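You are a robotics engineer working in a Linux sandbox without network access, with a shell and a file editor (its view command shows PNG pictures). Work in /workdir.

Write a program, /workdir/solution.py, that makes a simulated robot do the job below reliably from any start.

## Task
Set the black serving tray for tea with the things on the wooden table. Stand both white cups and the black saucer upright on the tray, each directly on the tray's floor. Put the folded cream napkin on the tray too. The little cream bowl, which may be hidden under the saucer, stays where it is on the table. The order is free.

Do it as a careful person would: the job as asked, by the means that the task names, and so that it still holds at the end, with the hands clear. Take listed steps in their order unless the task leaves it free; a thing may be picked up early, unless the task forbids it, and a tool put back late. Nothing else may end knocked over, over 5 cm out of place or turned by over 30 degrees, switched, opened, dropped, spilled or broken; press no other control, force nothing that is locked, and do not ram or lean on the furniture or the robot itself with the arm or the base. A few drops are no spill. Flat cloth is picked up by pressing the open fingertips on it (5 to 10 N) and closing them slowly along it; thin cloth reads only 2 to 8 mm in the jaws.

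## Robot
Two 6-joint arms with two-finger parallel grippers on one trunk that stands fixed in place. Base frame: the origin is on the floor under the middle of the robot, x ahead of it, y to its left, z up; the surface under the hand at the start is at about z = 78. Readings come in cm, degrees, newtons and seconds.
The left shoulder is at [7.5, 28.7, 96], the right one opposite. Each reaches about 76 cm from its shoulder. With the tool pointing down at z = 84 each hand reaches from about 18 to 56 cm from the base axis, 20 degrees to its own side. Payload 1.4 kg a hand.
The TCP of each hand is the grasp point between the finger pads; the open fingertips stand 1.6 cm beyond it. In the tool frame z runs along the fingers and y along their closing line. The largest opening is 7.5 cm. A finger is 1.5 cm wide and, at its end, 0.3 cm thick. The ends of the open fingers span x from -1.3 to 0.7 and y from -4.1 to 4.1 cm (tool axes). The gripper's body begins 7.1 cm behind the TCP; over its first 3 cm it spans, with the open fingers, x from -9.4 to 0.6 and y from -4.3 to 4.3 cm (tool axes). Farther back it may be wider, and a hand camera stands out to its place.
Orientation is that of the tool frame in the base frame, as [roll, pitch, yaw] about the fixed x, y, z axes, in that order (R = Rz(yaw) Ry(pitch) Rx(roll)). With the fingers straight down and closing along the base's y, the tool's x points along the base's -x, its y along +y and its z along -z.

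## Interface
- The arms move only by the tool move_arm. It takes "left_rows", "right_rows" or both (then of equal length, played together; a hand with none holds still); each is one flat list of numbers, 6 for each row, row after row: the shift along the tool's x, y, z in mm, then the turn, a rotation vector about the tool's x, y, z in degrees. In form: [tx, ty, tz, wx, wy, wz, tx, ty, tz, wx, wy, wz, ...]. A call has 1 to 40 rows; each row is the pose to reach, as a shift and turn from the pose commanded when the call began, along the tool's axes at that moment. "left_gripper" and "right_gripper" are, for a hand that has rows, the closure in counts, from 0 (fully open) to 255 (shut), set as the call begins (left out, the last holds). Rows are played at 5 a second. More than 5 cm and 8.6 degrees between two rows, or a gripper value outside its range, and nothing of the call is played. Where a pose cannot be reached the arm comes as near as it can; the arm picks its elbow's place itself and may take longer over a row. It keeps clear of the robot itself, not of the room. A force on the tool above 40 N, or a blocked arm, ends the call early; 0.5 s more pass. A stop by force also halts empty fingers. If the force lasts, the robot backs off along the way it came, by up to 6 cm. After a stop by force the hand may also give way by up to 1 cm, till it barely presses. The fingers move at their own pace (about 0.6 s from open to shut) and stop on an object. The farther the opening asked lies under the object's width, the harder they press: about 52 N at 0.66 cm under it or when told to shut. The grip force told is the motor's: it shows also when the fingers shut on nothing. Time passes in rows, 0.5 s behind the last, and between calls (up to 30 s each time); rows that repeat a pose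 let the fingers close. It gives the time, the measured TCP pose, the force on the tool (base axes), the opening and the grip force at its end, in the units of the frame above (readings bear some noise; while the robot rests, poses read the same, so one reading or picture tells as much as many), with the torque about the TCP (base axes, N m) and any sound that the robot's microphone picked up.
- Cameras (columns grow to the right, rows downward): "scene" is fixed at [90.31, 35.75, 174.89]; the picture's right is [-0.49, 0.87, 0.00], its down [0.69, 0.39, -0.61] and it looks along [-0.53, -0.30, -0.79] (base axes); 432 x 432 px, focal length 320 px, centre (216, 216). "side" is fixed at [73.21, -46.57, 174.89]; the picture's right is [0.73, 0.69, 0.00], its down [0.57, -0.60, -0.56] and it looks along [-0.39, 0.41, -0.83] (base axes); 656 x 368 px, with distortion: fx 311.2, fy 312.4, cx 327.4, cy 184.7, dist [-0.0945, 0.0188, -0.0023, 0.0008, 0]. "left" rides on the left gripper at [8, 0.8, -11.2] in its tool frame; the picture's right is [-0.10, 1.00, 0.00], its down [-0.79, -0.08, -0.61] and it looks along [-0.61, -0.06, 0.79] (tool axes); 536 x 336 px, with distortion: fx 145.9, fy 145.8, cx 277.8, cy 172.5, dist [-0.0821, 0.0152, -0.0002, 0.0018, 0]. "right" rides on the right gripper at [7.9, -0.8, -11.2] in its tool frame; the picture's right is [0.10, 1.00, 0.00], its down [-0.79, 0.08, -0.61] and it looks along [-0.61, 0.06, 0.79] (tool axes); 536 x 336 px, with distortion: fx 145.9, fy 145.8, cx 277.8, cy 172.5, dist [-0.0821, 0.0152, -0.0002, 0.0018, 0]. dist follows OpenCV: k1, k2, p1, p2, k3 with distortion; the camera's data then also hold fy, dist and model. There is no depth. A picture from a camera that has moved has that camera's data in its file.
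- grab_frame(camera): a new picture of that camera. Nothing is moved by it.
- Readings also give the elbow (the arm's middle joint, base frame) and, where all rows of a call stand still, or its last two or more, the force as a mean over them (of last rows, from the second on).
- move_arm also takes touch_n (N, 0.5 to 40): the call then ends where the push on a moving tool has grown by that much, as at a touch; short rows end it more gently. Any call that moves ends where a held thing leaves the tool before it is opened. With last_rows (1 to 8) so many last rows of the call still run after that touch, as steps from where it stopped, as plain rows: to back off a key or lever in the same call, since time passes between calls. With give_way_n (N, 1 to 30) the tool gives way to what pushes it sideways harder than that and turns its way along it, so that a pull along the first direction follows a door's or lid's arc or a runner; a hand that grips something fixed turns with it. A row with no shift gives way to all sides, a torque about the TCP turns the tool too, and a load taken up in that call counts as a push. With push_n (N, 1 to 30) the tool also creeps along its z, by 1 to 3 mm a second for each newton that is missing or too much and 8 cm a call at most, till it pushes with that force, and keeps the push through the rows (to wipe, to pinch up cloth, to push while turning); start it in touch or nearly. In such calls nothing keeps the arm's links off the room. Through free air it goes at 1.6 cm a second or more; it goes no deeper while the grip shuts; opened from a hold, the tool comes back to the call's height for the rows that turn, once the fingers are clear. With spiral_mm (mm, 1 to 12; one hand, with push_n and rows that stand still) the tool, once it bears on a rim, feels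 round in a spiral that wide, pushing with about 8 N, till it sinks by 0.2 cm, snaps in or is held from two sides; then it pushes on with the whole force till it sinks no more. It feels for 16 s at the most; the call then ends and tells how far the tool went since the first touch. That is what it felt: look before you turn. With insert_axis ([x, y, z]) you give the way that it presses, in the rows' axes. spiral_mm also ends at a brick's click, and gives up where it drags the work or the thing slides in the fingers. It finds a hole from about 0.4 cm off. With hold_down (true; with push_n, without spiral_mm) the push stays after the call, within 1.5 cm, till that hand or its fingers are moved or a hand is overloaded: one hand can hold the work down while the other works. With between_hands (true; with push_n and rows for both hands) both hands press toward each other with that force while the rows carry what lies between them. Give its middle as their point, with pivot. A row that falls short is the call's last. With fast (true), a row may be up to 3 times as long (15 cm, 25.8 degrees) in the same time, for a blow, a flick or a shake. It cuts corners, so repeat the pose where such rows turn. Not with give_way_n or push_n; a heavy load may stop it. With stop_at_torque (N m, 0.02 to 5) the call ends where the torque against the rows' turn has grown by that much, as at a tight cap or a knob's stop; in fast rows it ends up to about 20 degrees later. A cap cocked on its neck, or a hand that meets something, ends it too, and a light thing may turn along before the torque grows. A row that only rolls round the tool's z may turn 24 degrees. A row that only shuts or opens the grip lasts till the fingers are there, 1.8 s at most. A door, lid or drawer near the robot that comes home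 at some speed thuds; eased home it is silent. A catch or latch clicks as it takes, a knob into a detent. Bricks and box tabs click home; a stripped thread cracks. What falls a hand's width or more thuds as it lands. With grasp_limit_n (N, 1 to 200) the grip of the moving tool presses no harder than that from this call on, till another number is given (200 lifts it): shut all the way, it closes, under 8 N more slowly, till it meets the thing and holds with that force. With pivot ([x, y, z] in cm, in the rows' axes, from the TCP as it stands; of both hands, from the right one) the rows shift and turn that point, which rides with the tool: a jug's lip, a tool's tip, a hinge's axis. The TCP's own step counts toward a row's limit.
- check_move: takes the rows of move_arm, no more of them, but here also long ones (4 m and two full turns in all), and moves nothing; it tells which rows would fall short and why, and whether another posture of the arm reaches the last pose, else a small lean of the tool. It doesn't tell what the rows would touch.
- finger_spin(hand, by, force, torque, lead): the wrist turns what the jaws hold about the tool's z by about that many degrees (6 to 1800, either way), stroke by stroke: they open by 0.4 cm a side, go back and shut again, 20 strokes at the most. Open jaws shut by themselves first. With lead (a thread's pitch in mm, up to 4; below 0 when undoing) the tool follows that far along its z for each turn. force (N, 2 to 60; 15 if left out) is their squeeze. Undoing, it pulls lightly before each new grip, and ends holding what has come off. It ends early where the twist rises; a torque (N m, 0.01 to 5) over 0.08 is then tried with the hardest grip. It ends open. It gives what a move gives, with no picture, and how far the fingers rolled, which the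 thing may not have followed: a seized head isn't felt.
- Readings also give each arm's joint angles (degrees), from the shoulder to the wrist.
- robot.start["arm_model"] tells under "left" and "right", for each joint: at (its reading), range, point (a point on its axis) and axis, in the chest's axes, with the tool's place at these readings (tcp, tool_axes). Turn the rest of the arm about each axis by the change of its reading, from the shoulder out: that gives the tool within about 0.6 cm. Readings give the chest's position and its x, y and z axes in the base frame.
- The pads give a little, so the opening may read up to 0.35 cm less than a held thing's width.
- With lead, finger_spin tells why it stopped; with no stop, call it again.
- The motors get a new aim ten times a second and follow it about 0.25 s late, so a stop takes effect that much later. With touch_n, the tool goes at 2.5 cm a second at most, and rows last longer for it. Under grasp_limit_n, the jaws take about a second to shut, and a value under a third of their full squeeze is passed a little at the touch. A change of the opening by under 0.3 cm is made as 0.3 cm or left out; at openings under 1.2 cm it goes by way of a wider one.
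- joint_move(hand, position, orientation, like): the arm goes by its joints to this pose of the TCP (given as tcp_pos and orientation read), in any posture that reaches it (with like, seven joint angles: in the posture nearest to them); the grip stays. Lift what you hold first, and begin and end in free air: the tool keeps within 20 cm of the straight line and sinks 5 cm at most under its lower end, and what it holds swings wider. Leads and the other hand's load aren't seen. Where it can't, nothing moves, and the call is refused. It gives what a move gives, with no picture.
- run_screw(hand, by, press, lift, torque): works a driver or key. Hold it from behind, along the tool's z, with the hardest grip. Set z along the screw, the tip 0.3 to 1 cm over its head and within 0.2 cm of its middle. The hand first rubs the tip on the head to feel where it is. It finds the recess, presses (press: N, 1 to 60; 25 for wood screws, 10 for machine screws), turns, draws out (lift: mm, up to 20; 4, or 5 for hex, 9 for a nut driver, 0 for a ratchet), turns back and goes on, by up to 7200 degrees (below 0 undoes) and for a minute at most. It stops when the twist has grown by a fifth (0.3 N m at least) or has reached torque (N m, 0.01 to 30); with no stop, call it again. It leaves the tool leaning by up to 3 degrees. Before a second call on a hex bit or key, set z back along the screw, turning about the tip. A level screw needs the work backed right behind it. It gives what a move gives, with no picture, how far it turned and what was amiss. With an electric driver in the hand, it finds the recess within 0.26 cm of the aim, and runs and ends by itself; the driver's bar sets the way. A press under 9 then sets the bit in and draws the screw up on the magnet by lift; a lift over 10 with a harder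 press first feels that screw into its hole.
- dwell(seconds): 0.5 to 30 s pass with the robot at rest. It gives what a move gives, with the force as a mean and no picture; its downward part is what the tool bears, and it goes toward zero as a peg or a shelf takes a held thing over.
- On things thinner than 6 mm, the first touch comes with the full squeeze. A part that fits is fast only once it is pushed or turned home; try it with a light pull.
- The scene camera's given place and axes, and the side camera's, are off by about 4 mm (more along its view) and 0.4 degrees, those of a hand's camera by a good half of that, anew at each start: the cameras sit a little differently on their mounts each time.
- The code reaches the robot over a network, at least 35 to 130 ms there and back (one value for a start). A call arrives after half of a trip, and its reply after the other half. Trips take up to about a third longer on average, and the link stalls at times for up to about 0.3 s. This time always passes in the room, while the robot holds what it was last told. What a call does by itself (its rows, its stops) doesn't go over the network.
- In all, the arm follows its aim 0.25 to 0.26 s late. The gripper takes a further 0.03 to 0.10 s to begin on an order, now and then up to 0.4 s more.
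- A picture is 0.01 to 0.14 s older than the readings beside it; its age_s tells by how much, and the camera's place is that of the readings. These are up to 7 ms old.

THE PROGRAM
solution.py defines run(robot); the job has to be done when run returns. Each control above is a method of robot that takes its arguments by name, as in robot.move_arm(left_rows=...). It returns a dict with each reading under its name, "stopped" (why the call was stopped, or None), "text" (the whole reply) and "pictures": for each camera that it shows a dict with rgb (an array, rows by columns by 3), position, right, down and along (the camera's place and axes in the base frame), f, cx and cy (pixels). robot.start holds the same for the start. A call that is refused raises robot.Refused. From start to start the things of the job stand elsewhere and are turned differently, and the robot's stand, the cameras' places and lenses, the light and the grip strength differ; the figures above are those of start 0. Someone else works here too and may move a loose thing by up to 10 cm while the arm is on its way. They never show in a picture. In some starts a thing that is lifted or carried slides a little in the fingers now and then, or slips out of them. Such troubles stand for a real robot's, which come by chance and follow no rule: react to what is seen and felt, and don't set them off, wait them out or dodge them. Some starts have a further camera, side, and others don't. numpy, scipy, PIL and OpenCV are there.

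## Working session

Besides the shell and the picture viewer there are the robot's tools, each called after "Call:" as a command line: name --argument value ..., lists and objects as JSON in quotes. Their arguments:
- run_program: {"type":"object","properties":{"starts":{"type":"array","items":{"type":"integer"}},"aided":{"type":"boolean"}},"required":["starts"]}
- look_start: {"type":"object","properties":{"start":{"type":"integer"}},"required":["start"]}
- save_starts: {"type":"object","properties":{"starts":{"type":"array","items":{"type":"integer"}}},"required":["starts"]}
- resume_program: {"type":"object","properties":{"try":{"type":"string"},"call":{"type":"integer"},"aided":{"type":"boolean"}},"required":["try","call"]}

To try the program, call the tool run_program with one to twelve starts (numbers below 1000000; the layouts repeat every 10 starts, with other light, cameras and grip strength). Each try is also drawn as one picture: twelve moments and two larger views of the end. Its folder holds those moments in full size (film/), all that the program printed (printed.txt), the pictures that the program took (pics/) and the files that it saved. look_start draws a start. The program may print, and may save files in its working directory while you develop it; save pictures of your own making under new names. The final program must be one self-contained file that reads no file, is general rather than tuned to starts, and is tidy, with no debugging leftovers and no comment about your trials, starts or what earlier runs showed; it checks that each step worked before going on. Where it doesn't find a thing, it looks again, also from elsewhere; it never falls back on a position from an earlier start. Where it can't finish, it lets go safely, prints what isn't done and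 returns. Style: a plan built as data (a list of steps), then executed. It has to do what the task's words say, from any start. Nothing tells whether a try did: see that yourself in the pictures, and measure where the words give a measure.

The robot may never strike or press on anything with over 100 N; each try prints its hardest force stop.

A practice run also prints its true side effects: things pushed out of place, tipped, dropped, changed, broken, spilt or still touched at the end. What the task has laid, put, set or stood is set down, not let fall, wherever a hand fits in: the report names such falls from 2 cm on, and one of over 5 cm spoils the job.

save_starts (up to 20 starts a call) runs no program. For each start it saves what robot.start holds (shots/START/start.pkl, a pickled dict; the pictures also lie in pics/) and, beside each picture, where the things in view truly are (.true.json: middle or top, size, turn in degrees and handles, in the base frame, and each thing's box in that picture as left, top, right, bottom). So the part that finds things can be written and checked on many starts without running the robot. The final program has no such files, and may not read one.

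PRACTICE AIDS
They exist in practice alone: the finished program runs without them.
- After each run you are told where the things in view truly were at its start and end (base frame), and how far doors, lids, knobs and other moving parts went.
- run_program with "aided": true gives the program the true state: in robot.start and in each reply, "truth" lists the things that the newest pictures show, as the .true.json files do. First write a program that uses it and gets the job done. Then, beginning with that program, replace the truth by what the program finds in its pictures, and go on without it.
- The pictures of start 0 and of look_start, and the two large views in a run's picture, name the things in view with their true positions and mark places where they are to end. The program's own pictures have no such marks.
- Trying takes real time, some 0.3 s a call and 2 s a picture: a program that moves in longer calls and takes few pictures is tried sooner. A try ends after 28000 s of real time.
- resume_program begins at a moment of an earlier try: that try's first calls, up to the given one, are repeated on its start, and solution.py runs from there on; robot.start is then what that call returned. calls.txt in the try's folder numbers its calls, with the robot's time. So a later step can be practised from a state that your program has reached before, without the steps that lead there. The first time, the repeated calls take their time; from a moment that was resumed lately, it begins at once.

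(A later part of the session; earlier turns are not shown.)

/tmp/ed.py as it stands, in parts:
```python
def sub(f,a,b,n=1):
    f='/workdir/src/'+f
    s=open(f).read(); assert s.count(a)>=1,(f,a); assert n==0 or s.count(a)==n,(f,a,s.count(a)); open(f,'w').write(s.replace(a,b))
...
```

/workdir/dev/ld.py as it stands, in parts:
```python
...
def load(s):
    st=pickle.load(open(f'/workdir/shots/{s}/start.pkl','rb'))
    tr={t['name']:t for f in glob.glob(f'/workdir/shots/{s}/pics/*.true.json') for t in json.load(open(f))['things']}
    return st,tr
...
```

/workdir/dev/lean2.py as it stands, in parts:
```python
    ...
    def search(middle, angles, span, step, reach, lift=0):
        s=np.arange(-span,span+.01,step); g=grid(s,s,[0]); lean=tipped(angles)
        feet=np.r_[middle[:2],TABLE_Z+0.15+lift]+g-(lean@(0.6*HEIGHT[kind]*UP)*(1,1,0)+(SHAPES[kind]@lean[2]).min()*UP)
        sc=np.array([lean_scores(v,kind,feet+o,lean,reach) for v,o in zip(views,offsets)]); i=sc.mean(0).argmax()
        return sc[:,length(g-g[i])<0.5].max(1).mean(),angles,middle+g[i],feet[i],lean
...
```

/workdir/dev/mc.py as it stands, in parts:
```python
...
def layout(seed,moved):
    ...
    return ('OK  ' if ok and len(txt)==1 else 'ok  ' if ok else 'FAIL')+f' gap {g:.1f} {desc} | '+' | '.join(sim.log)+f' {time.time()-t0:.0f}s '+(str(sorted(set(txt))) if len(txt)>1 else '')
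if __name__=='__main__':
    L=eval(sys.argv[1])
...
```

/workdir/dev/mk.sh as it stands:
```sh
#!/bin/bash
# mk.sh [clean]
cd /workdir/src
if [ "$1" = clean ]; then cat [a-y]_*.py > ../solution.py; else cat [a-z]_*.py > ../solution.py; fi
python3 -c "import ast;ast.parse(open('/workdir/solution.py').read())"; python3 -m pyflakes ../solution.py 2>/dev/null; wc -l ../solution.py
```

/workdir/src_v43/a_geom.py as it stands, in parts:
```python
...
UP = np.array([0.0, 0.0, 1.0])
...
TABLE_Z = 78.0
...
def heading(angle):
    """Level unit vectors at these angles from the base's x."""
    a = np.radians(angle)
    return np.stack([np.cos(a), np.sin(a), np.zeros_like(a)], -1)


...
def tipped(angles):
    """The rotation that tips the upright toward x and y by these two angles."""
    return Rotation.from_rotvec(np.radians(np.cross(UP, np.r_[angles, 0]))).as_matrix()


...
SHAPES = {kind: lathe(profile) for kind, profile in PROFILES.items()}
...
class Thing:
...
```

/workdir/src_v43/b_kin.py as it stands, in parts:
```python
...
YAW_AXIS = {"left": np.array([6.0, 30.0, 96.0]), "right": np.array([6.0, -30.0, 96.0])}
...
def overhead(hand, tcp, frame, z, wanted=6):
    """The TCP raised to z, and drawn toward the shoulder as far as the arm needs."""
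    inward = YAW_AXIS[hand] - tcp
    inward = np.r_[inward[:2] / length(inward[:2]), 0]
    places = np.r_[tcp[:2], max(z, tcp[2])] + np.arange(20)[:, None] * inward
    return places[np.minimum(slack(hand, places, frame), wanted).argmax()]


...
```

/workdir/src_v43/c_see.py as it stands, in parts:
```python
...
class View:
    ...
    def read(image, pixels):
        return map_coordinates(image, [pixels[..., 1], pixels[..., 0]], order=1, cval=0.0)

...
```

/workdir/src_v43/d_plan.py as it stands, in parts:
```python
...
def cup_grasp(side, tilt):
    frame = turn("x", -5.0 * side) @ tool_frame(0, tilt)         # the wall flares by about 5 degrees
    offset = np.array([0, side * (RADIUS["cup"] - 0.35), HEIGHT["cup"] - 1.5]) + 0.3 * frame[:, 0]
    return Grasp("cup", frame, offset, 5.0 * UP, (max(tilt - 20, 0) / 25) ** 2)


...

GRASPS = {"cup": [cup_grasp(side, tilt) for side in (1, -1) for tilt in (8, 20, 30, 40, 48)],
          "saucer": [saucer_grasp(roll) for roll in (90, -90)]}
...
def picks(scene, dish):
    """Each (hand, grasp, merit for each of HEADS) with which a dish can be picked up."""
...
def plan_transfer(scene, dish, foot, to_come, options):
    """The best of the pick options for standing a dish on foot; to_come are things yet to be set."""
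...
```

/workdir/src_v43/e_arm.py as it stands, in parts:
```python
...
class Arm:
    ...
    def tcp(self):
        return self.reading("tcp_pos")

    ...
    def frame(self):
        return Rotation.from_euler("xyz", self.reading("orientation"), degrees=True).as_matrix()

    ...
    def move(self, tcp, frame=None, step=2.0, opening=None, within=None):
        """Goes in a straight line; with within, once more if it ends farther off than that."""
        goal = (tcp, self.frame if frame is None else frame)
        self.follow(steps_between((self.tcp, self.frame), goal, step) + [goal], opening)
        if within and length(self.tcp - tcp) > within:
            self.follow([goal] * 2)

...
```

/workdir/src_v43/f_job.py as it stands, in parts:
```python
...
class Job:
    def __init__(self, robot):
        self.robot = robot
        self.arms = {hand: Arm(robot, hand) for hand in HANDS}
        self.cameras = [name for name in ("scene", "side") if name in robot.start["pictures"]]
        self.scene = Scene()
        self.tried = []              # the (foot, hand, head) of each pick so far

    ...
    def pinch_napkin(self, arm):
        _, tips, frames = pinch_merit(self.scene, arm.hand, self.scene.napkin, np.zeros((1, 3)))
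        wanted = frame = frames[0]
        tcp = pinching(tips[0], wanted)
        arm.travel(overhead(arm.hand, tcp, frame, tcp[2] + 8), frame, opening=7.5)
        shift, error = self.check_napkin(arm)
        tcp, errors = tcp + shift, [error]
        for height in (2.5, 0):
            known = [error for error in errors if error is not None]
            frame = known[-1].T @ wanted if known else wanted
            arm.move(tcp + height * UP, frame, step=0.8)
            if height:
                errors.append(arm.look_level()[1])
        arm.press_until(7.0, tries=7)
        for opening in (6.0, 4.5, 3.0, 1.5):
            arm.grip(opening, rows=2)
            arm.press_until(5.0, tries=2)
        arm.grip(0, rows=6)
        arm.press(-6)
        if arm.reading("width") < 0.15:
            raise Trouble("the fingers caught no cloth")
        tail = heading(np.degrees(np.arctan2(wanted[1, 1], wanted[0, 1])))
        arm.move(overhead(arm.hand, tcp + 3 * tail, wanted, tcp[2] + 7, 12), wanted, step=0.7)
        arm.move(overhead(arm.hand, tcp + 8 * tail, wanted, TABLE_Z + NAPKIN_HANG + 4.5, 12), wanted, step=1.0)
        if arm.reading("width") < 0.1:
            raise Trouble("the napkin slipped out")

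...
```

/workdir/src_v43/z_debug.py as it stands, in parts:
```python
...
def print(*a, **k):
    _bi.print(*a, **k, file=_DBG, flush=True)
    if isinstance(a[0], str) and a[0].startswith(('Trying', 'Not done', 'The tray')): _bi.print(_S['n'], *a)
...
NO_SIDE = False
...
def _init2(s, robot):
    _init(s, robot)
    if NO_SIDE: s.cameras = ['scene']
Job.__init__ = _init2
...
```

```bash
cd /workdir; export OMP_NUM_THREADS=1 OPENBLAS_NUM_THREADS=1; cat > /tmp/tip.py <<'EOF'
exec(open('/workdir/dev/mc.py').read().split("if __name__")[0])
class J(Job):
    def __init__(s,sc): s.scene=sc; s.tried=[]
def tipcup(xy,yaw,ang,dirn):
    lean=tipped(ang*heading(dirn)[:2])
    return Thing('cup',np.r_[xy,TABLE_Z+0.15-(SHAPES['cup']@lean[2]).min()],yaw,lean=lean)
base=list(GRASPS['cup'])
sets={'now':[], '-10':[-10],'-10,-25':[-10,-25],'-8,-20,-32':[-8,-20,-32]}
sc,_=layout(3,0); sc.tray=Thing('tray',np.array([44.6,0.9,78]),98.5); sc.saucer=Thing('saucer',np.array([50.4,-2.7,78.3])); sc.bowl=Thing('bowl',np.array([53,-35,78.]))
sc.napkin=Thing('napkin',np.array([35.8,5.7,78.3]),97.); other=Thing('cup',np.array([48.2,11.9,78.3]),65.)
for name,extra in sets.items():
    GRASPS['cup']=base+[replace(cup_grasp(s,t),cost=1-t/20) for s in (1,-1) for t in extra]
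    print(name)
    for r in (18,20,22,25,28,32,38):
        row=''
        for d in range(0,360,30):
            p=YAW_AXIS['right']+r*heading(-30); cup=tipcup(p[:2],-30+d,33,-30+d); sc.cups=[other,cup]
            pk=picks(sc,cup)
            try:
                t=plan_transfer(sc,cup,np.array([38.8,-10.8,78.3]),[],pk); row+=' %4.0f'%np.degrees(np.arcsin(t.grasp.frame[0,2]))
            except NoWay: row+='    x' if pk else '    -'
        print('  r',r,row)
EOF
python3 /tmp/tip.py
```

```text
now
  r 18     8   30   20   20   20    -    -    -    8   20    8   20
  r 20    20   30   20   20    8    -    -    -    8    8   20   20
  r 22    20   20   20   20    8    -    -    -    8    8    8   20
  r 25    20   20   20   20   20   20    -    8    8    8   20   20
  r 28    30   30   20   20   20   20   20    8    8    8   20   20
  r 32    30   30   20   20   20    8   20    8    8    8   20   30
  r 38    40   30   30   20   20    8    8    8    8    8   20   30
-10
  r 18     8   30   20   20   20    -    -    -    8   20    8   20
  r 20    20   30   20   20    8  -10    -  -10    8    8   20   20
  r 22    20   20   20   20    8  -10    -  -10    8    8    8   20
  r 25    20   20   20   20   20   20  -10    8    8    8   20   20
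  r 28    30   30   20   20   20   20   20    8    8    8   20   20
  r 32    30   30   20   20   20    8   20    8    8    8   20   30
  r 38    40   30   30   20   20    8    8    8    8    8   20   30
-10,-25
  r 18     8   30   20   20   20    -    -    -    8   20    8   20
  r 20    20   30   20   20    8  -10    -  -10    8    8   20   20
  r 22    20   20   20   20    8  -10  -25  -10    8    8    8   20
  r 25    20   20   20   20   20   20  -25    8    8    8   20   20
  r 28    30   30   20   20   20   20   20    8    8    8   20   20
  r 32    30   30   20   20   20    8   20    8    8    8   20   30
  r 38    40   30   30   20   20    8    8    8    8    8   20   30
-8,-20,-32
  r 18     8   30   20   20   20    -    -    -    8   20    8   20
  r 20    20   30   20   20    8   -8    -  -20    8    8   20   20
  r 22    20   20   20   20    8   -8  -20   -8    8    8    8   20
  r 25    20   20   20   20   20   20  -20    8    8    8   20   20
  r 28    30   30   20   20   20   20   20    8    8    8   20   20
  r 32    30   30   20   20   20    8   20    8    8    8   20   30
  r 38    40   30   30   20   20    8    8    8    8    8   20   30
```

View /workdir/runs/044_start404/film.png

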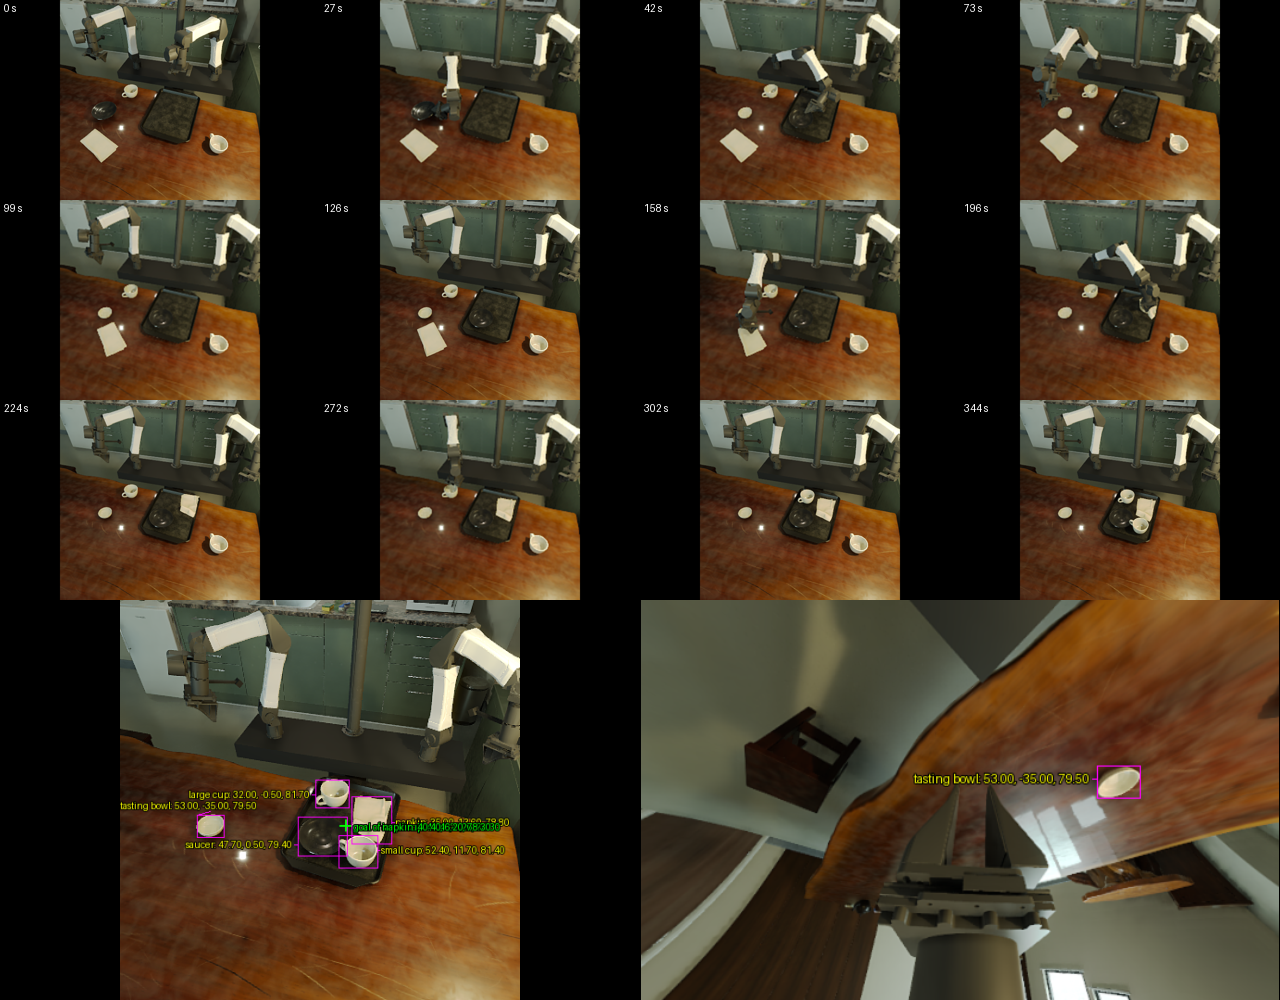

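```bash
cd /workdir; cat runs/044_start404/printed.txt; sed -n 18,95p runs/044_start404/calls.txt | awk '{printf "%s:%s%s ", $1,$2,substr($4,1,1)}'; echo; ls runs/044_start404/pics/*.png | xargs -n1 basename | tr '\n' ' '
```

```text
Trying to lay the napkin on the tray: the right arm fell short.
The tray is set.
18:38.7m 19:41.6m 20:43.6m 21:45.8m 22:47.5m 23:54.7m 24:54.8g 25:54.8g 26:73.4m 27:76.1m 28:77.4m 29:77.5g 30:79.6m 31:82.5m 32:86.7m 33:88.6m 34:90.6m 35:99.2m 36:100.9m 37:101.0g 38:101.0g 39:113.8m 40:115.2m 41:115.2g 42:117.7m 43:117.8g 44:119.0m 45:120.7m 46:125.7m 47:125.7g 48:125.8g 49:138.2m 50:139.5m 51:139.6g 52:142.2m 53:142.2g 54:143.4m 55:145.2m 56:146.9m 57:148.7m 58:150.4m 59:152.2m 60:157.9m 61:159.1m 62:160.7m 63:162.0m 64:168.6m 65:170.3m 66:174.0m 67:177.5m 68:186.1m 69:186.2g 70:186.2g 71:187.4g 72:194.4m 73:196.2m 74:198.0m 75:199.3m 76:200.7m 77:202.0m 78:203.4m 79:204.7m 80:206.5m 81:208.8m 82:210.4m 83:219.0m 84:223.6m 85:223.6g 86:223.7g 87:237.8m 88:238.9m 89:239.0g 90:241.2m 91:244.2m 92:246.7m 93:248.7m 94:250.8m 95:258.1m 
000_left.png 000_right.png 000_scene.png 000_side.png 004_scene.png 005_side.png 009_right.png 011_right.png 019_scene.png 020_side.png 031_scene.png 032_side.png 037_right.png 048_scene.png 049_side.png 053_right.png 055_right.png 060_scene.png 061_side.png 065_right.png 067_right.png 087_scene.png 088_side.png 089_right.png 106_scene.png 107_side.png 111_right.png 119_scene.png 120_side.png 122_right.png 125_right.png 130_scene.png 131_side.png 139_scene.png 140_side.png 143_left.png 145_left.png 152_scene.png 153_side.png 160_scene.png 161_side.png 
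```

```bash
cd /workdir/src; cat > /tmp/e2.py <<'EOF'
exec(open('/tmp/ed.py').read())
sub('d_plan.py', "(max(tilt - 20, 0) / 25) ** 2)", "(max(tilt - 20, 0) / 25) ** 2 + max(8 - tilt, 0) / 12)")
sub('d_plan.py', "for tilt in (8, 20, 30, 40, 48)]", "for tilt in (-20, -8, 8, 20, 30, 40, 48)]")
EOF
python3 /tmp/e2.py; cat >> z_debug.py <<'EOF'
FRESH_TIPPED = True
_cl = cup_as_it_lies
def cup_as_it_lies(views, offsets, cup, before):
    return _cl(views, offsets, cup, replace(before, tray=True) if FRESH_TIPPED and before.tray is None else before)
EOF
../dev/mk.sh
```

```text
1825 ../solution.py
```

Call:
resume_program --try "044_start409" --call 97 --aided true

```text
start 409: the program crashed; ended at 250 s after 0 calls; force stops 0; side effects: none; picture: runs/045_start409/film.png
truly, at the start (base frame, cm): saucer middle [53.0, -35.0, 82.1], turned -90.0 degrees; tray top [44.6, 0.8, 78.3], turned -82.0 degrees; small cup middle [39.5, 41.7, 81.1], turned 90.0 degrees; large cup middle [27.2, -41.5, 81.4], turned 138.0 degrees; napkin middle [72.9, -28.9, 78.2], its own corners [[71.5, -17.8, 78.1], [72.8, -18.4, 78.4], [71.4, -18.3, 78.2], [73.6, -17.9, 78.2]], 27% lying open; serving tray middle [44.6, 0.8, 79.2], turned -82.0 degrees; tasting bowl middle [53.0, -35.0, 79.5], turned -90.0 degrees
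truly, at the end (base frame, cm): saucer middle [50.3, -2.8, 79.4], turned -71.0 degrees; tray top [44.6, 0.8, 78.3], turned -82.0 degrees; small cup middle [48.7, 13.0, 81.4], turned 62.0 degrees; large cup middle [23.1, -40.6, 81.4], turned 144.0 degrees; napkin middle [35.7, 5.5, 78.6], its own corners [[29.2, 14.3, 78.4], [30.0, 14.3, 78.7], [29.1, 13.8, 78.5], [30.9, 15.2, 78.5]], 26% lying open; teaspoon middle [21.5, 66.5, 86.7], turned -4.0 degrees; teaspoon middle [22.0, 71.2, 86.7], turned 3.0 degrees; tasting bowl middle [53.0, -35.0, 79.5], turned -89.0 degrees; sugar bowl lid middle [54.5, 68.5, 93.6], turned -90.0 degrees; sugar bowl middle [54.5, 68.5, 89.2], turned -90.0 degrees
Traceback (most recent call last):
  File "solution.py", line 1790, in run
    try: _run(_Spy(robot))
         ~~~~^^^^^^^^^^^^^
  File "solution.py", line 1699, in run
    job.survey()
    ~~~~~~~~~~^^
  File "solution.py", line 1329, in survey
    scene = read_scene(self.fixed_views(), self.scene)
  File "solution.py", line 1768, in w
    r = f(*a, **k); after(r, *a); return r
  File "solution.py", line 792, in read_scene
    tray = find_tray(views, before.tray)
  File "solution.py", line 596, in find_tray
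    guesses = candidates(views, "tray", TABLE_Z, 3 if former else 5) + ([former] if former else [])
              ~~~~~~~~~~^^^^^^^^^^^^^^^^^^^^^^^^^^^^^^^^^^^^^^^^^^^^
  File "solution.py", line 426, in candidates
    best[(x < TABLE_X[0]) | (x > TABLE_X[1]) | (y < TABLE_Y[0]) | (y > TABLE_Y[1])] = -1
    ~~~~^^^^^^^^^^^^^^^^^^^^^^^^^^^^^^^^^^^^^^^^^^^^^^^^^^^^^^^^^^^^^^^^^^^^^^^^^^^
IndexError: boolean index did not match indexed array along axis 0; size of axis is 1 but size of corresponding boolean axis is 184
```

```bash
cd /workdir/src; cat > /tmp/e3.py <<'EOF'
exec(open('/tmp/ed.py').read())
sub('f_job.py', '''self.cameras = [name for name in ("scene", "side") if name in robot.start["pictures"]]''', '''self.cameras = ["scene", "side"] if "side" in robot.start["pictures"] else ["scene"]''')
sub('z_debug.py', "    if NO_SIDE: s.cameras = ['scene']", "    s.cameras = ['scene'] if NO_SIDE else ['scene', 'side']")
EOF
python3 /tmp/e3.py; ../dev/mk.sh
```

```text
1825 ../solution.py
```

Call:
resume_program --try "044_start409" --call 97 --aided true

```text
start 409: the program ran to its end; ended at 292 s after 22 calls; force stops 0; side effects: none; picture: runs/046_start409/film.png
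truly, at the start (base frame, cm): saucer middle [53.0, -35.0, 82.1], turned -90.0 degrees; tray top [44.6, 0.8, 78.3], turned -82.0 degrees; small cup middle [39.5, 41.7, 81.1], turned 90.0 degrees; large cup middle [27.2, -41.5, 81.4], turned 138.0 degrees; napkin middle [72.9, -28.9, 78.2], its own corners [[71.5, -17.8, 78.1], [72.8, -18.4, 78.4], [71.4, -18.3, 78.2], [73.6, -17.9, 78.2]], 27% lying open; serving tray middle [44.6, 0.8, 79.2], turned -82.0 degrees; tasting bowl middle [53.0, -35.0, 79.5], turned -90.0 degrees
truly, at the end (base frame, cm): saucer middle [50.3, -2.8, 79.4], turned -71.0 degrees; tray top [44.6, 0.8, 78.3], turned -82.0 degrees; small cup middle [48.7, 13.0, 81.4], turned 62.0 degrees; large cup middle [38.4, -9.3, 81.7], turned 97.0 degrees; napkin middle [35.7, 5.5, 78.6], its own corners [[29.2, 14.3, 78.4], [30.0, 14.3, 78.7], [29.1, 13.8, 78.5], [30.9, 15.2, 78.5]], 26% lying open; teaspoon middle [21.5, 66.5, 86.7], turned -4.0 degrees; teaspoon middle [22.0, 71.2, 86.7], turned 3.0 degrees; tasting bowl middle [53.0, -35.0, 79.5], turned -89.0 degrees; sugar bowl lid middle [54.5, 68.5, 93.6], turned -90.0 degrees; sugar bowl middle [54.5, 68.5, 89.2], turned -90.0 degrees
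22 The tray is set.
```

```bash
cd /workdir; cut -c1-230 runs/046_start409/dbg.txt
```

```text
2 | SCENE | tray[44.7  0.9 78. ]  | saucer[50.5 -2.7 78.3] e[0.2 0.1 0. ] | napkin[35.8  5.7 78.3] e[-0.2  0.3] h[9.9 5.5] y97 | bowl[ 53.2 -34.9  78. ] e[0.2 0.1 0. ] | cup[48.2 11.9 78.3] e[0.2 0.1 0. ] y3 | cup[ 26.1 -41.7  79.
    ARRANGE cup[ 38.9 -10.8] gap 2.4
    ARRANGE cup[ 38.9 -10.8] gap 2.4
    TRANSFER right tilt 9 [-0.3 -4.3  5.1] 12.0 324.0
3 r swing<travel t259 [ 21.3 -44.2  92.8] el138 Fz 3.1 w 4.4 
    4 PLUMB [-3.3 -3.3]
    4 DISH [ 24.9 -40.3  79.7] e[0.7 1.1 1.7] y1 [ -8.3 -25.2] q0.65 s0.88
5 r move<pick_dish t261 [ 20.8 -43.1  89.1] el142 Fz 0.6 w 4.4 
    6 DISH [ 24.7 -40.8  79.6] e[0.5 0.6 1.7] y1 [ -9.6 -23.5] q0.64 s0.83
7 r move<pick_dish t263 [ 23.1 -43.9  85.2] el146 Fz 1.9 w 4.4 
8 r grip<pick_dish t266 [ 23.  -44.1  85.1] el146 Fz 1.3 w 0.73  [large cup [ 24.4 -41.3  78.  141.   31. ]]
9 r move<pick_dish t268 [ 22.7 -43.8  87.6] el142 Fz -4.6 w 0.73  [large cup [ 24.1 -41.1  80.3 141.   30. ]]
    CARRY top 4.5
10 r move<bring_dish t270 [ 23.5 -44.2  87. ] el118 Fz -3.2 w 0.73  [large cup [ 23.4 -40.7  80.  143.    3. ]]
11 r move<bring_dish t271 [ 22.6 -43.9  86.8] el119 Fz -2.6 w 0.73  [large cup [ 22.5 -40.3  79.8 143.    1. ]]
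12 r bring_dish<set_dish t276 [ 35.5 -14.5  87.3] el104 Fz -2.3 w 0.73  [large cup [ 38.  -10.8  81.5  96.    5. ]]
    HELD [0.3 0.8 0. ] true e[ 0.2 -0.4  0.7] y-96
    PLACE [ 38.7 -11.6  78.3]
15 r move<release_dish t279 [ 35.9 -14.9  85.2] el107 Fz -0.8 w 0.73  [large cup [ 38.4 -11.1  79.5  96.    6. ]]
16 r touch_down<release_dish t282 [ 36.  -14.8  84.2] el108 Fz 2.8 w 0.73  [large cup [ 38.5 -11.   78.6  96.    6. ]]
17 r grip<release_dish t284 [ 36.3 -14.5  84.1] el108 Fz 1.6 w 2.43  [large cup [ 38.6 -10.6  78.3  97.    0. ]]
18 r move<release_dish t286 [ 36.5 -14.5  89.2] el101 Fz -1.5 w 2.43 
19 r move<rise t287 [ 36.5 -14.4  92.1] el96 Fz -2.5 w 2.43 
20 r swing<travel t292 [ 19.4 -45.9  98.2] el114 Fz 1.4 w 2.43 
    CORNERS [[-3.6 12.8]]
22 | SCENE | tray[44.6  0.9 78. ] e[ 0.   0.1 -0. ] y1 | saucer[50.4 -2.6 78.3] e[ 0.1  0.2 -0. ] | napkin[35.7  6.2 78.3] e[-0.3  0.7] h[9.4 5.6] y97 | bowl[ 53.2 -34.9  78. ] e[0.2 0.1 0. ] | cup[48.2 11.9 78.3] e[0.2 0.1 0. ] y
The tray is set.
```

Call:
resume_program --try "044_start404" --call 36 --aided true

```text
start 404: the program ran to its end; ended at 335 s after 100 calls; force stops 0; side effects: none; picture: runs/047_start404/film.png
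truly, at the start (base frame, cm): saucer middle [53.0, -35.0, 82.1], turned -90.0 degrees; tray top [40.4, 6.2, 78.3], turned 175.0 degrees; small cup middle [58.3, 33.3, 81.1], turned -147.0 degrees; large cup middle [32.7, -26.4, 81.4], turned -37.0 degrees; napkin middle [72.9, -28.9, 78.2], its own corners [[71.5, -17.8, 78.1], [72.8, -18.4, 78.4], [71.4, -18.3, 78.2], [73.6, -17.9, 78.2]], 27% lying open; serving tray middle [40.4, 6.2, 79.2], turned 175.0 degrees; tasting bowl middle [53.0, -35.0, 79.5], turned -90.0 degrees
truly, at the end (base frame, cm): saucer middle [47.6, 0.5, 79.4], turned -41.0 degrees; tray top [40.4, 6.2, 78.3], turned 175.0 degrees; small cup middle [52.3, 11.8, 81.4], turned -108.0 degrees; large cup middle [31.9, -0.3, 81.7], turned -38.0 degrees; napkin middle [33.9, 13.3, 79.0], its own corners [[26.6, 7.4, 78.4], [25.1, 7.8, 78.6], [25.7, 7.0, 78.4], [25.5, 9.1, 78.4]], 23% lying open; teaspoon middle [21.5, 66.5, 86.7], turned -4.0 degrees; teaspoon middle [22.0, 71.2, 86.7], turned 3.0 degrees; tasting bowl middle [53.0, -35.0, 79.5], turned -89.0 degrees; sugar bowl lid middle [54.5, 68.5, 93.6], turned -90.0 degrees; sugar bowl middle [54.5, 68.5, 89.2], turned -90.0 degrees
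8 Trying to lay the napkin on the tray: the right arm fell short.
100 The tray is set.
```

```bash
cd /workdir; cut -c1-330 runs/047_start404/dbg.txt | head -42; python3 - <<'EOF'
import pickle,numpy as np
L=pickle.load(open('/workdir/runs/047_start404/log.pkl','rb'))
for e in L:
    if e[0]=='move' and e[1]<10: r=e[2]; print(e[1],r['right_tcp_pos'],r['right_orientation'],r['right_joint angles'],r['right_force'])
st=pickle.load(open('/workdir/shots/1000/start.pkl','rb'))
print([j['range'] for j in st['arm_model']['right']['joints']] if 'joints' in st['arm_model']['right'] else st['arm_model']['right'])
EOF
```

```text
2 | SCENE | tray[40.2  5.7 78. ]  | saucer[47.8 -0.1 78.3] e[ 0.1 -0.6 -0. ] | napkin[ 67.6 -24.4  78. ] e[-0.  -0.2] h[10.1  5.5] y46 | bowl[ 52.9 -35.3  78. ] e[-0.1 -0.3  0. ] | cup[ 31.5 -25.9  78. ] e[-0.1 -0.3  0. ] y2 | cup[59.4 33.3 78. ] e[-0.  -0.8  0. ] y2
    ARRANGE napkin[34.7 13.5]y355 cup[31.8 -1. ] cup[51.8 12.8] gap 1.1
    DRAG [0. 0. 0.]
    ARRANGE napkin[34.7 13.5]y355 cup[31.8 -1. ] cup[51.8 12.8] gap 1.1
3 r swing<travel t114 [ 60.5 -27.8  92.1] el47 Fz 0.4 w 7.5 
4 r move<travel t116 [ 62.6 -27.9  87.6] el44 Fz 0.5 w 7.5 
    5 PLUMB [ 2.7 -4.6]
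    NAPKIN shift [0.1 0.6 0. ] e[0.1 0.4]
6 r move<pinch_napkin t118 [ 62.8 -27.8  80. ] el18 Fz -3.0 w 7.5 
    7 PLUMB None
8 r move<pinch_napkin t120 [ 65.5 -27.   83.6] el27 Fz 1.3 w 7.5 
Trying to lay the napkin on the tray: the right arm fell short.
9 r move<rise t121 [ 60.8 -27.3  89.9] el44 Fz -3.6 w 7.5 
10 r swing<travel t126 [ 19.8 -46.1  98.4] el113 Fz 3.3 w 7.5 
12 | SCENE | tray[40.4  5.5 78. ] e[ 0.  -0.7  0. ] y0 | saucer[47.6  0.1 78.3] e[-0.1 -0.4  0. ] | napkin[ 67.6 -24.4  78. ] e[-0.  -0.1] h[10.1  5.5] y46 | bowl[ 52.9 -35.3  78. ] e[-0.1 -0.3  0. ] | cup[ 31.5 -25.9  78. ] e[-0.1 -0.3  0. ] y2 | cup[59.4 33.2 78. ] e[-0.  -0.8  0. ] y2
    ARRANGE napkin[34.6 13.6]y355 cup[31.8 -1.4] cup[52.1 12.7] gap 0.9
    DRAG [0. 0. 0.]
    ARRANGE napkin[34.6 13.6]y355 cup[31.8 -1.4] cup[52.1 12.7] gap 0.9
13 r swing<travel t140 [ 60.5 -27.9  92. ] el48 Fz -1.5 w 7.5 
14 r move<travel t141 [ 62.9 -27.8  87.5] el42 Fz -1.9 w 7.5 
    15 PLUMB [ 2.7 -4.5]
    NAPKIN shift [0.  0.7 0. ] e[0.  0.6]
16 r move<pinch_napkin t144 [ 62.7 -27.4  80.2] el21 Fz -1.2 w 7.5 
    17 PLUMB None
18 r move<pinch_napkin t145 [ 65.1 -26.9  82.5] el29 Fz -0.6 w 7.5 
19 r press<press_until t147 [ 63.5 -27.   80.3] el29 Fz 0.3 w 7.5 
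20 r press<press_until t149 [ 63.2 -27.   79.5] el32 Fz 0.5 w 7.5 
21 r press<press_until t150 [ 63.1 -26.9  79.5] el31 Fz 2.3 w 7.5 
22 r press<press_until t152 [ 63.1 -26.9  79.4] el32 Fz 4.9 w 7.5 
23 r press<press_until t154 [ 62.9 -26.9  79.3] el33 Fz 8.1 w 7.48 
24 r grip<pinch_napkin t155 [ 63.2 -26.6  79.3] el31 Fz 7.4 w 5.97  [napkin [ 67.5 -24.4  79.9  26. ]]
25 r grip<pinch_napkin t157 [ 63.4 -26.6  79.2] el34 Fz 7.8 w 4.45  [napkin [ 67.3 -24.3  80.8  25. ]]
26 r grip<pinch_napkin t158 [ 63.4 -26.6  79.2] el33 Fz 7.9 w 2.98  [napkin [ 67.  -24.2  81.3  23. ]]
27 r grip<pinch_napkin t160 [ 63.4 -26.6  79.3] el31 Fz 7.4 w 1.51 
28 r grip<pinch_napkin t166 [ 63.4 -26.8  79.3] el33 Fz 8.0 w 0.48  [napkin [ 67.3 -24.   81.5  21. ]]
29 r press<pinch_napkin t168 [ 63.7 -26.9  79.5] el27 Fz 4.1 w 0.48 
30 r move<pinch_napkin t171 [ 60.3 -25.6  84. ] el49 Fz -2.8 w 0.48  [napkin [ 64.1 -23.4  86.2  19. ]]
31 r move<pinch_napkin t175 [ 56.5 -23.1  98.1] el48 Fz 2.0 w 0.48  [napkin [ 56.7 -23.  100.4   6. ]]
32 r swing<lay_napkin t183 [24.1 13.9 97.2] el62 Fz 1.7 w 0.46  [napkin [22.1 15.8 99.7  6. ]]
    35 PLUMB [ 4.3 -0.1]
36 r lay_napkin<set_napkin t191 [38.7 13.4 80.4] el50 Fz 0.7 w 0.46  [napkin [34.7 16.5 83.  19. ]]
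37 r press<press_until t193 [38.7 13.3 80. ] el50 Fz 3.0 w 0.46  [napkin [34.7 16.4 82.6 19. ]]
3 [60.55, -27.78, 92.11] [179.2, 34.5, 135.3] [6.9, 51.1, 0.0, 47.0, 58.2, 115.8, 45.8] [3.1, 0.1, 0.4]
4 [62.63, -27.94, 87.62] [-179.9, 35.1, 136.2] [6.7, 58.5, 0.0, 43.6, 53.9, 116.4, 44.9] [-5.8, -0.5, 0.5]
6 [62.76, -27.82, 80.01] [-171.4, 31.2, 140.9] [7.4, 79.6, 0.0, 18.1, 66.3, 118.3, 44.8] [5.1, -0.2, -3.0]
8 [65.53, -26.98, 83.61] [-179.5, 37.4, 136.1] [8.0, 72.2, 0.0, 26.7, 56.2, 118.9, 45.5] [-8.4, -2.0, 1.3]
9 [60.75, -27.3, 89.89] [-176.4, 35.5, 137.8] [8.4, 55.3, 0.0, 44.4, 58.9, 119.2, 46.1] [-10.0, -2.3, -3.6]
{'at': [-35.85, 4.7, 0.0, 95.88, 79.07, 90.66, -35.57], 'range': [[-148.0, 173.0], [-88.0, 118.0], [0.0, 0.0], [2.0, 175.0], [-88.0, 88.0], [2.0, 178.0], [-118.0, 118.0]], 'point': [[6.0, -30.0, -4.09], [7.62, -31.17, 0.0], [7.62, -31.17, 0.0], [9.37, -32.43, 26.31], [29.79, -47.18, 27.71], [33.03, -49.53, 20.34], [29.82, -47.26, 16.78]], 'axis': [[0.0, 0.0, 1.0], [0.5856, 0.8106, 0.0], [0.0, 0.0, 0.0], [0.5856, 0.8106, 0.0], [0.5856, 0.8106, 0.0], [-0.8106, 0.5856, -0.0063], [-0.0016, -0.0129, -0.9999]], 'slides': [False, False, False, False, False, False, False], 'tcp': [25.4, -47.41, 3.69], 'tool_axes': [[-1.0, 0.005, 0.0016], [0.0049, 0.9999, -0.013], [-0.0016, -0.0129, -0.9999]]}
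```

```bash
cd /workdir; python3 - <<'EOF'
import glob,re,numpy as np
rows=[]
for f in sorted(glob.glob('runs/03[4-9]_*/dbg.txt')+glob.glob('runs/04*/dbg.txt')):
    L=open(f).read().split('\n'); 
    for i,l in enumerate(L):
        if 'move<pinch_napkin' in l and 'NAPKIN shift' in L[i-1]:
            seq=[x for x in L[i-4:i+4] if 'move<pinch' in x or 'travel' in x]
            els=[int(re.search(r'el(\d+)',x).group(1)) for x in seq]
            zs=[float(re.search(r'\[(.*?)\]',x).group(1).split()[2]) for x in seq]
            n=sum('press_until' in x for x in L[i:i+11])
            rows.append((min(els[-2:]),f.split('/')[1],els,zs,n,[x.split('PLUMB')[1] for x in L[i-3:i+3] if 'PLUMB' in x]))
rows.sort(key=lambda r:r[0])
print(len(rows),np.percentile([r[0] for r in rows],[5,10,25,50,75]))
for r in rows[:16]: print(r)
EOF
grep -c "fell short" runs/0[34]*/printed.txt | grep -v ":0"
```

```text
70 [23.35 30.   41.   50.   55.  ]
(18, '040_start234', [43, 45, 30, 18], [92.1, 87.5, 81.6, 78.0], 4, [' [ 2.4 -4.5]', ' [ 2.8 -6.3]'])
(18, '047_start404', [47, 44, 18, 27], [92.1, 87.6, 80.0, 83.6], 0, [' [ 2.7 -4.6]', ' None'])
(21, '047_start404', [48, 42, 21, 29], [92.0, 87.5, 80.2, 82.5], 5, [' [ 2.7 -4.5]', ' None'])
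(22, '039_start1076', [44, 46, 22, 28], [91.7, 87.5, 80.6, 82.1], 5, [' [-0.5 -3.9]', ' None'])
(25, '039_start1069', [48, 43, 27, 25], [91.6, 87.8, 81.8, 79.6], 4, [' [-2.  -3.7]', ' [-1.5 -5.2]'])
(30, '038_start224', [45, 44, 30, 40], [91.9, 87.5, 82.4, 79.3], 3, [' [ 2.4 -4.8]', ' [ 2.5 -4.8]'])
(30, '039_start34', [45, 44, 30, 37], [92.2, 87.5, 82.0, 79.4], 3, [' [ 2.2 -4.8]', ' [ 2.5 -4.9]'])
(30, '040_start235', [44, 49, 30, 32], [92.0, 87.4, 82.2, 79.5], 2, [' [-1.1 -1.6]', ' [-1.1 -1.5]'])
(33, '037_start209', [44, 49, 33, 39], [92.1, 87.4, 82.0, 80.0], 3, [' [-1.5 -3. ]', ' [-0.9 -2.8]'])
(33, '038_start34', [46, 44, 33, 38], [92.0, 87.7, 82.2, 79.4], 2, [' [ 2.4 -4.6]', ' [ 2.7 -4.6]'])
(35, '037_start214', [46, 43, 35, 41], [92.1, 87.8, 81.9, 79.3], 3, [' [ 2.4 -4.8]', ' [ 2.5 -4.8]'])
(35, '043_start254', [44, 51, 35, 39], [91.9, 87.6, 82.1, 79.4], 2, [' [ 2.4 -4.8]', ' [ 2.5 -4.8]'])
(38, '043_start260', [50, 45, 38, 42], [92.2, 87.6, 82.2, 79.4], 2, [' [ 0.7 -3.6]', ' [ 0.7 -3.4]'])
(39, '037_start200', [43, 47, 39, 41], [91.9, 87.5, 82.1, 79.6], 3, [' [ 0.9 -3.4]', ' [ 0.7 -3.3]'])
(39, '042_start250', [41, 47, 39, 45], [92.1, 87.6, 82.2, 79.5], 3, [' [ 0.7 -3.9]', ' [ 0.6 -3.7]'])
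(40, '042_start244', [45, 48, 40, 44], [91.8, 87.5, 82.4, 79.3], 3, [' [ 2.1 -4.6]', ' [ 2.2 -4.6]'])
runs/044_start404/printed.txt:1
runs/047_start404/printed.txt:1
```

```bash
cd /workdir; python3 - <<'EOF'
import glob,re,numpy as np,collections
D=collections.defaultdict(list)
for f in sorted(glob.glob('runs/03[6-9]_*/dbg.txt')+glob.glob('runs/04*/dbg.txt')):
    for l in open(f):
        m=re.match(r'(\d+) [lr] (\S+) t\d+ \[(.*?)\] el(\d+)',l)
        if m: D[m.group(2)].append((int(m.group(4)),f.split('/')[1],m.group(1)))
for k,v in sorted(D.items()):
    v.sort(); print('%-32s'%k,len(v),'n<30:',sum(e[0]<30 for e in v),[(e[0],e[1][:3]+e[1][9:],e[2]) for e in v[:4]],'max',v[-1][0])
EOF
```

```text
bring_dish<set_dish              229 n<30: 0 [(34, '043260', '93'), (37, '038226', '73'), (45, '038224', '12'), (46, '0391016', '82')] max 132
grip<bring_dish                  10 n<30: 0 [(58, '042244', '16'), (74, '042245', '16'), (74, '042248', '16'), (83, '042250', '16')] max 124
grip<lay_napkin                  345 n<30: 0 [(38, '038224', '56'), (38, '038224', '58'), (38, '038224', '60'), (38, '038224', '61')] max 134
grip<let_go                      25 n<30: 0 [(47, '038224', '72'), (47, '038224', '80'), (48, '038224', '88'), (58, '042244', '17')] max 125
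grip<pick_dish                   227 n<30: 0 [(58, '042244', '11'), (61, '037204', '11'), (61, '037214', '11'), (61, '03834', '123')] max 146
grip<pinch_napkin                345 n<30: 9 [(20, '040234', '51'), (22, '040234', '50'), (24, '040234', '52'), (25, '040234', '49')] max 68
grip<release_dish                202 n<30: 0 [(51, '038226', '78'), (53, '043260', '99'), (54, '038224', '17'), (55, '043256', '105')] max 132
lay_napkin<set_napkin            69 n<30: 0 [(40, '038224', '54'), (42, '038225', '53'), (44, '037204', '61'), (44, '0391035', '52')] max 134
move<bring_dish                  339 n<30: 0 [(55, '037214', '122'), (56, '03834', '124'), (56, '03834', '125'), (56, '03934', '77')] max 140
move<lay_napkin                  69 n<30: 0 [(42, '03834', '63'), (42, '0391035', '61'), (43, '037206', '67'), (43, '038224', '63')] max 126
move<let_go                      11 n<30: 0 [(48, '042244', '18'), (74, '042245', '18'), (81, '042248', '19'), (89, '042247', '18')] max 124
move<pick_dish                   477 n<30: 0 [(50, '043254', '8'), (51, '037204', '8'), (51, '042244', '8'), (52, '037214', '118')] max 151
move<pinch_napkin                278 n<30: 9 [(18, '040234', '43'), (18, '047404', '6'), (21, '047404', '16'), (22, '0391076', '37')] max 66
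move<release_dish                449 n<30: 2 [(21, '038226', '79'), (28, '043260', '100'), (40, '0391016', '88'), (43, '043253', '112')] max 138
move<rise                        414 n<30: 0 [(40, '0391076', '95'), (41, '040236', '79'), (41, '040240', '136'), (41, '047404', '46')] max 134
move<slide                       288 n<30: 0 [(38, '042243', '60'), (41, '037205', '29'), (42, '038223', '24'), (43, '042246', '28')] max 131
move<travel                      287 n<30: 0 [(42, '038220', '37'), (42, '0391065', '33'), (42, '047404', '14'), (43, '037214', '40')] max 148
press<lay_napkin                 69 n<30: 0 [(38, '038224', '62'), (41, '038225', '60'), (44, '037204', '69'), (44, '0391035', '60')] max 133
press<pinch_napkin               69 n<30: 4 [(16, '040234', '53'), (22, '0391069', '53'), (26, '0391076', '50'), (27, '047404', '29')] max 67
press<press_until                302 n<30: 9 [(17, '040234', '44'), (18, '040234', '46'), (20, '040234', '45'), (24, '0391069', '44')] max 134
swing<lay_napkin                 83 n<30: 0 [(34, '038229', '48'), (34, '042246', '60'), (39, '037209', '52'), (41, '038221', '38')] max 120
swing<travel                     1213 n<30: 0 [(40, '037204', '39'), (40, '040233', '36'), (41, '03834', '95'), (41, '039224', '34')] max 143
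touch_down<let_go                7 n<30: 0 [(74, '042248', '17'), (83, '042250', '17'), (84, '038227', '72'), (94, '042249', '16')] max 117
touch_down<release_dish          202 n<30: 0 [(51, '038226', '77'), (53, '038224', '16'), (53, '043260', '98'), (55, '043256', '104')] max 132
touch_down<slide                 96 n<30: 0 [(39, '042243', '61'), (42, '037205', '30'), (43, '038223', '25'), (43, '043253', '28')] max 132
```

```bash
cd /workdir/src; cat > /tmp/e4.py <<'EOF'
exec(open('/tmp/ed.py').read())
sub('f_job.py', '''            arm.move(tcp + height * UP, frame, step=0.8)
            if height:''', '''            arm.move(overhead(arm.hand, tcp, frame, tcp[2] + height, -3), frame, step=0.8)
            if height:''')
sub('z_debug.py', "FRESH_TIPPED = True", "FRESH_TIPPED = False")
EOF
python3 /tmp/e4.py; ../dev/mk.sh
```

```text
1825 ../solution.py
```

Call:
resume_program --try "044_start404" --call 36 --aided true

```text
start 404: the program ran to its end; ended at 307 s after 89 calls; force stops 0; side effects: none; picture: runs/048_start404/film.png
truly, at the start (base frame, cm): saucer middle [53.0, -35.0, 82.1], turned -90.0 degrees; tray top [40.4, 6.2, 78.3], turned 175.0 degrees; small cup middle [58.3, 33.3, 81.1], turned -147.0 degrees; large cup middle [32.7, -26.4, 81.4], turned -37.0 degrees; napkin middle [72.9, -28.9, 78.2], its own corners [[71.5, -17.8, 78.1], [72.8, -18.4, 78.4], [71.4, -18.3, 78.2], [73.6, -17.9, 78.2]], 27% lying open; serving tray middle [40.4, 6.2, 79.2], turned 175.0 degrees; tasting bowl middle [53.0, -35.0, 79.5], turned -90.0 degrees
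truly, at the end (base frame, cm): saucer middle [47.7, 0.5, 79.4], turned -39.0 degrees; tray top [40.4, 6.2, 78.3], turned 175.0 degrees; small cup middle [52.1, 11.7, 81.4], turned -93.0 degrees; large cup middle [31.9, 0.1, 81.7], turned -40.0 degrees; napkin middle [34.6, 13.6, 79.0], its own corners [[29.4, 8.5, 78.4], [25.8, 8.3, 78.5], [25.8, 8.2, 78.4], [29.7, 10.2, 78.4]], 22% lying open; teaspoon middle [21.5, 66.5, 86.7], turned -4.0 degrees; teaspoon middle [22.0, 71.2, 86.7], turned 3.0 degrees; tasting bowl middle [53.0, -35.0, 79.5], turned -89.0 degrees; sugar bowl lid middle [54.5, 68.5, 93.6], turned -90.0 degrees; sugar bowl middle [54.5, 68.5, 89.2], turned -90.0 degrees
89 The tray is set.
```

```bash
cd /workdir; cut -c1-200 runs/048_start404/dbg.txt | sed -n 2,45p
```

```text
    ARRANGE napkin[35.9 13.5]y355 cup[32.2 -1.8] cup[53.3 12.3] gap 0.6
    DRAG [0. 0. 0.]
    ARRANGE napkin[35.9 13.5]y355 cup[32.2 -1.8] cup[53.3 12.3] gap 0.6
3 r swing<travel t112 [ 61.1 -27.9  92.3] el42 Fz -1.1 w 7.5 
4 r move<travel t113 [ 61.9 -28.1  87.4] el50 Fz 2.3 w 7.5 
    5 PLUMB [ 2.7 -4.5]
    NAPKIN shift [-0.7  0.9  0. ] e[-0.3  0.6]
6 r move<pinch_napkin t115 [ 62.6 -27.3  82.4] el38 Fz 1.1 w 7.5 
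    7 PLUMB [ 2.8 -4.5]
8 r move<pinch_napkin t117 [ 62.5 -27.2  79.4] el41 Fz 2.5 w 7.5 
9 r press<press_until t119 [ 62.5 -27.1  79.2] el43 Fz 5.2 w 7.5  [napkin [ 68.  -24.1  79.1  27. ]]
10 r press<press_until t120 [ 62.5 -27.1  79.2] el44 Fz 7.1 w 7.48 
11 r grip<pinch_napkin t122 [ 62.8 -27.   79.2] el42 Fz 4.6 w 5.98  [napkin [ 67.8 -24.2  79.8  26. ]]
12 r press<press_until t124 [ 62.7 -26.9  79.1] el44 Fz 8.7 w 5.97 
13 r grip<pinch_napkin t125 [ 63.2 -26.6  79. ] el44 Fz 7.3 w 4.45  [napkin [ 68.  -23.9  80.5  25. ]]
14 r grip<pinch_napkin t126 [ 63.1 -26.7  79.1] el43 Fz 7.9 w 2.98  [napkin [ 67.6 -23.8  81.1  23. ]]
15 r grip<pinch_napkin t128 [ 63.2 -26.5  79.1] el43 Fz 7.3 w 1.5  [napkin [ 67.8 -23.6  81.3  21. ]]
16 r grip<pinch_napkin t134 [ 63.2 -26.5  79.1] el43 Fz 8.0 w 0.77 
17 r press<pinch_napkin t136 [ 63.2 -26.8  79.3] el41 Fz 3.4 w 0.36 
18 r move<pinch_napkin t139 [ 60.3 -25.6  85.1] el49 Fz -1.9 w 0.36  [napkin [ 64.9 -23.7  87.5  17. ]]
19 r move<pinch_napkin t143 [ 56.2 -23.   97.8] el49 Fz -1.9 w 0.36  [napkin [ 56.5 -23.3 100.3   5. ]]
20 r swing<lay_napkin t151 [27.6 12.9 97.4] el59 Fz 3.9 w 0.36  [napkin [ 26.9  14.9 100.1   5. ]]
21 r swing<lay_napkin t152 [25.5 14.1 97.4] el60 Fz 0.5 w 0.36  [napkin [ 24.5  16.4 100.1   5. ]]
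    24 PLUMB [ 4.2 -0.4]
25 r lay_napkin<set_napkin t161 [39.9 13.1 80.6] el44 Fz 0.6 w 0.36  [napkin [34.  14.1 83.4 18. ]]
26 r press<press_until t162 [39.9 13.1 79.8] el45 Fz 2.7 w 0.36  [napkin [33.9 14.  82.6 18. ]]
27 r press<press_until t164 [39.9 13.  79.7] el45 Fz 5.5 w 0.36 
28 r grip<lay_napkin t165 [39.9 13.  79.8] el44 Fz 3.8 w 1.45 
29 r grip<lay_napkin t167 [40.  13.  79.7] el44 Fz 4.5 w 2.96  [napkin [33.8 14.1 82.1 20. ]]
30 r grip<lay_napkin t168 [40.2 13.2 79.8] el44 Fz 5.0 w 4.54  [napkin [33.2 14.3 82.1 20. ]]
31 r grip<lay_napkin t169 [40.1 13.1 79.8] el44 Fz 4.2 w 6.04  [napkin [32.6 14.4 82.1 21. ]]
32 r grip<lay_napkin t171 [40.1 13.2 79.8] el44 Fz 5.0 w 7.5  [napkin [32.1 14.5 82.  21. ]]
33 r press<lay_napkin t173 [40.  13.  79.8] el44 Fz 1.6 w 7.5 
34 r move<lay_napkin t175 [39.4 12.1 84.8] el42 Fz -1.2 w 7.5 
35 r move<rise t176 [37.5  9.7 91.9] el47 Fz -1.2 w 7.5 
36 r swing<travel t185 [ 34.9 -39.5  99.2] el94 Fz 2.4 w 7.5 
37 r swing<travel t189 [ 19.4 -45.9  98.1] el114 Fz 2.5 w 7.5 
    CORNERS [[  0.  -12.8]
 [  1.2 -10. ]]
39 | SCENE | tray[40.4  5.6 78. ] e[ 0.  -0.6 -0. ] y0 | saucer[47.6  0.2 78.3] e[-0.1 -0.3 -0. ] | napkin[31.  15.  78.3] e[-0.9  0.5] h[8.2 5.6] y2 | bowl[ 52.9 -35.3  78. ] e[-0.1 -0.3  0. ] | cup[
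    ARRANGE napkin[33.3 12.6]y2 cup[31.8 -1.3] cup[52.1 12.7] gap 1.0
    ARRANGE napkin[33.3 12.6]y2 cup[31.8 -1.3] cup[52.1 12.7] gap 1.0
    SLIDE napkin right [32.  13.9 78.7] [ 2.3 -2.4 -0. ]
40 r swing<travel t203 [31.6 13.5 92. ] el51 Fz -2.8 w 0.0 
```

```bash
cd /workdir; dev/mk.sh clean; rm -rf src_v44; cp -r src src_v44; cp solution.py dev/solution_v44.py; diff dev/solution_v43.py solution.py
```

```text
1716 ../solution.py
912c912
<     return Grasp("cup", frame, offset, 5.0 * UP, (max(tilt - 20, 0) / 25) ** 2)
---
>     return Grasp("cup", frame, offset, 5.0 * UP, (max(tilt - 20, 0) / 25) ** 2 + max(8 - tilt, 0) / 12)
920c920
< GRASPS = {"cup": [cup_grasp(side, tilt) for side in (1, -1) for tilt in (8, 20, 30, 40, 48)],
---
> GRASPS = {"cup": [cup_grasp(side, tilt) for side in (1, -1) for tilt in (-20, -8, 8, 20, 30, 40, 48)],
1315c1315
<         self.cameras = [name for name in ("scene", "side") if name in robot.start["pictures"]]
---
>         self.cameras = ["scene", "side"] if "side" in robot.start["pictures"] else ["scene"]
1619c1619
<             arm.move(tcp + height * UP, frame, step=0.8)
---
>             arm.move(overhead(arm.hand, tcp, frame, tcp[2] + height, -3), frame, step=0.8)
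```

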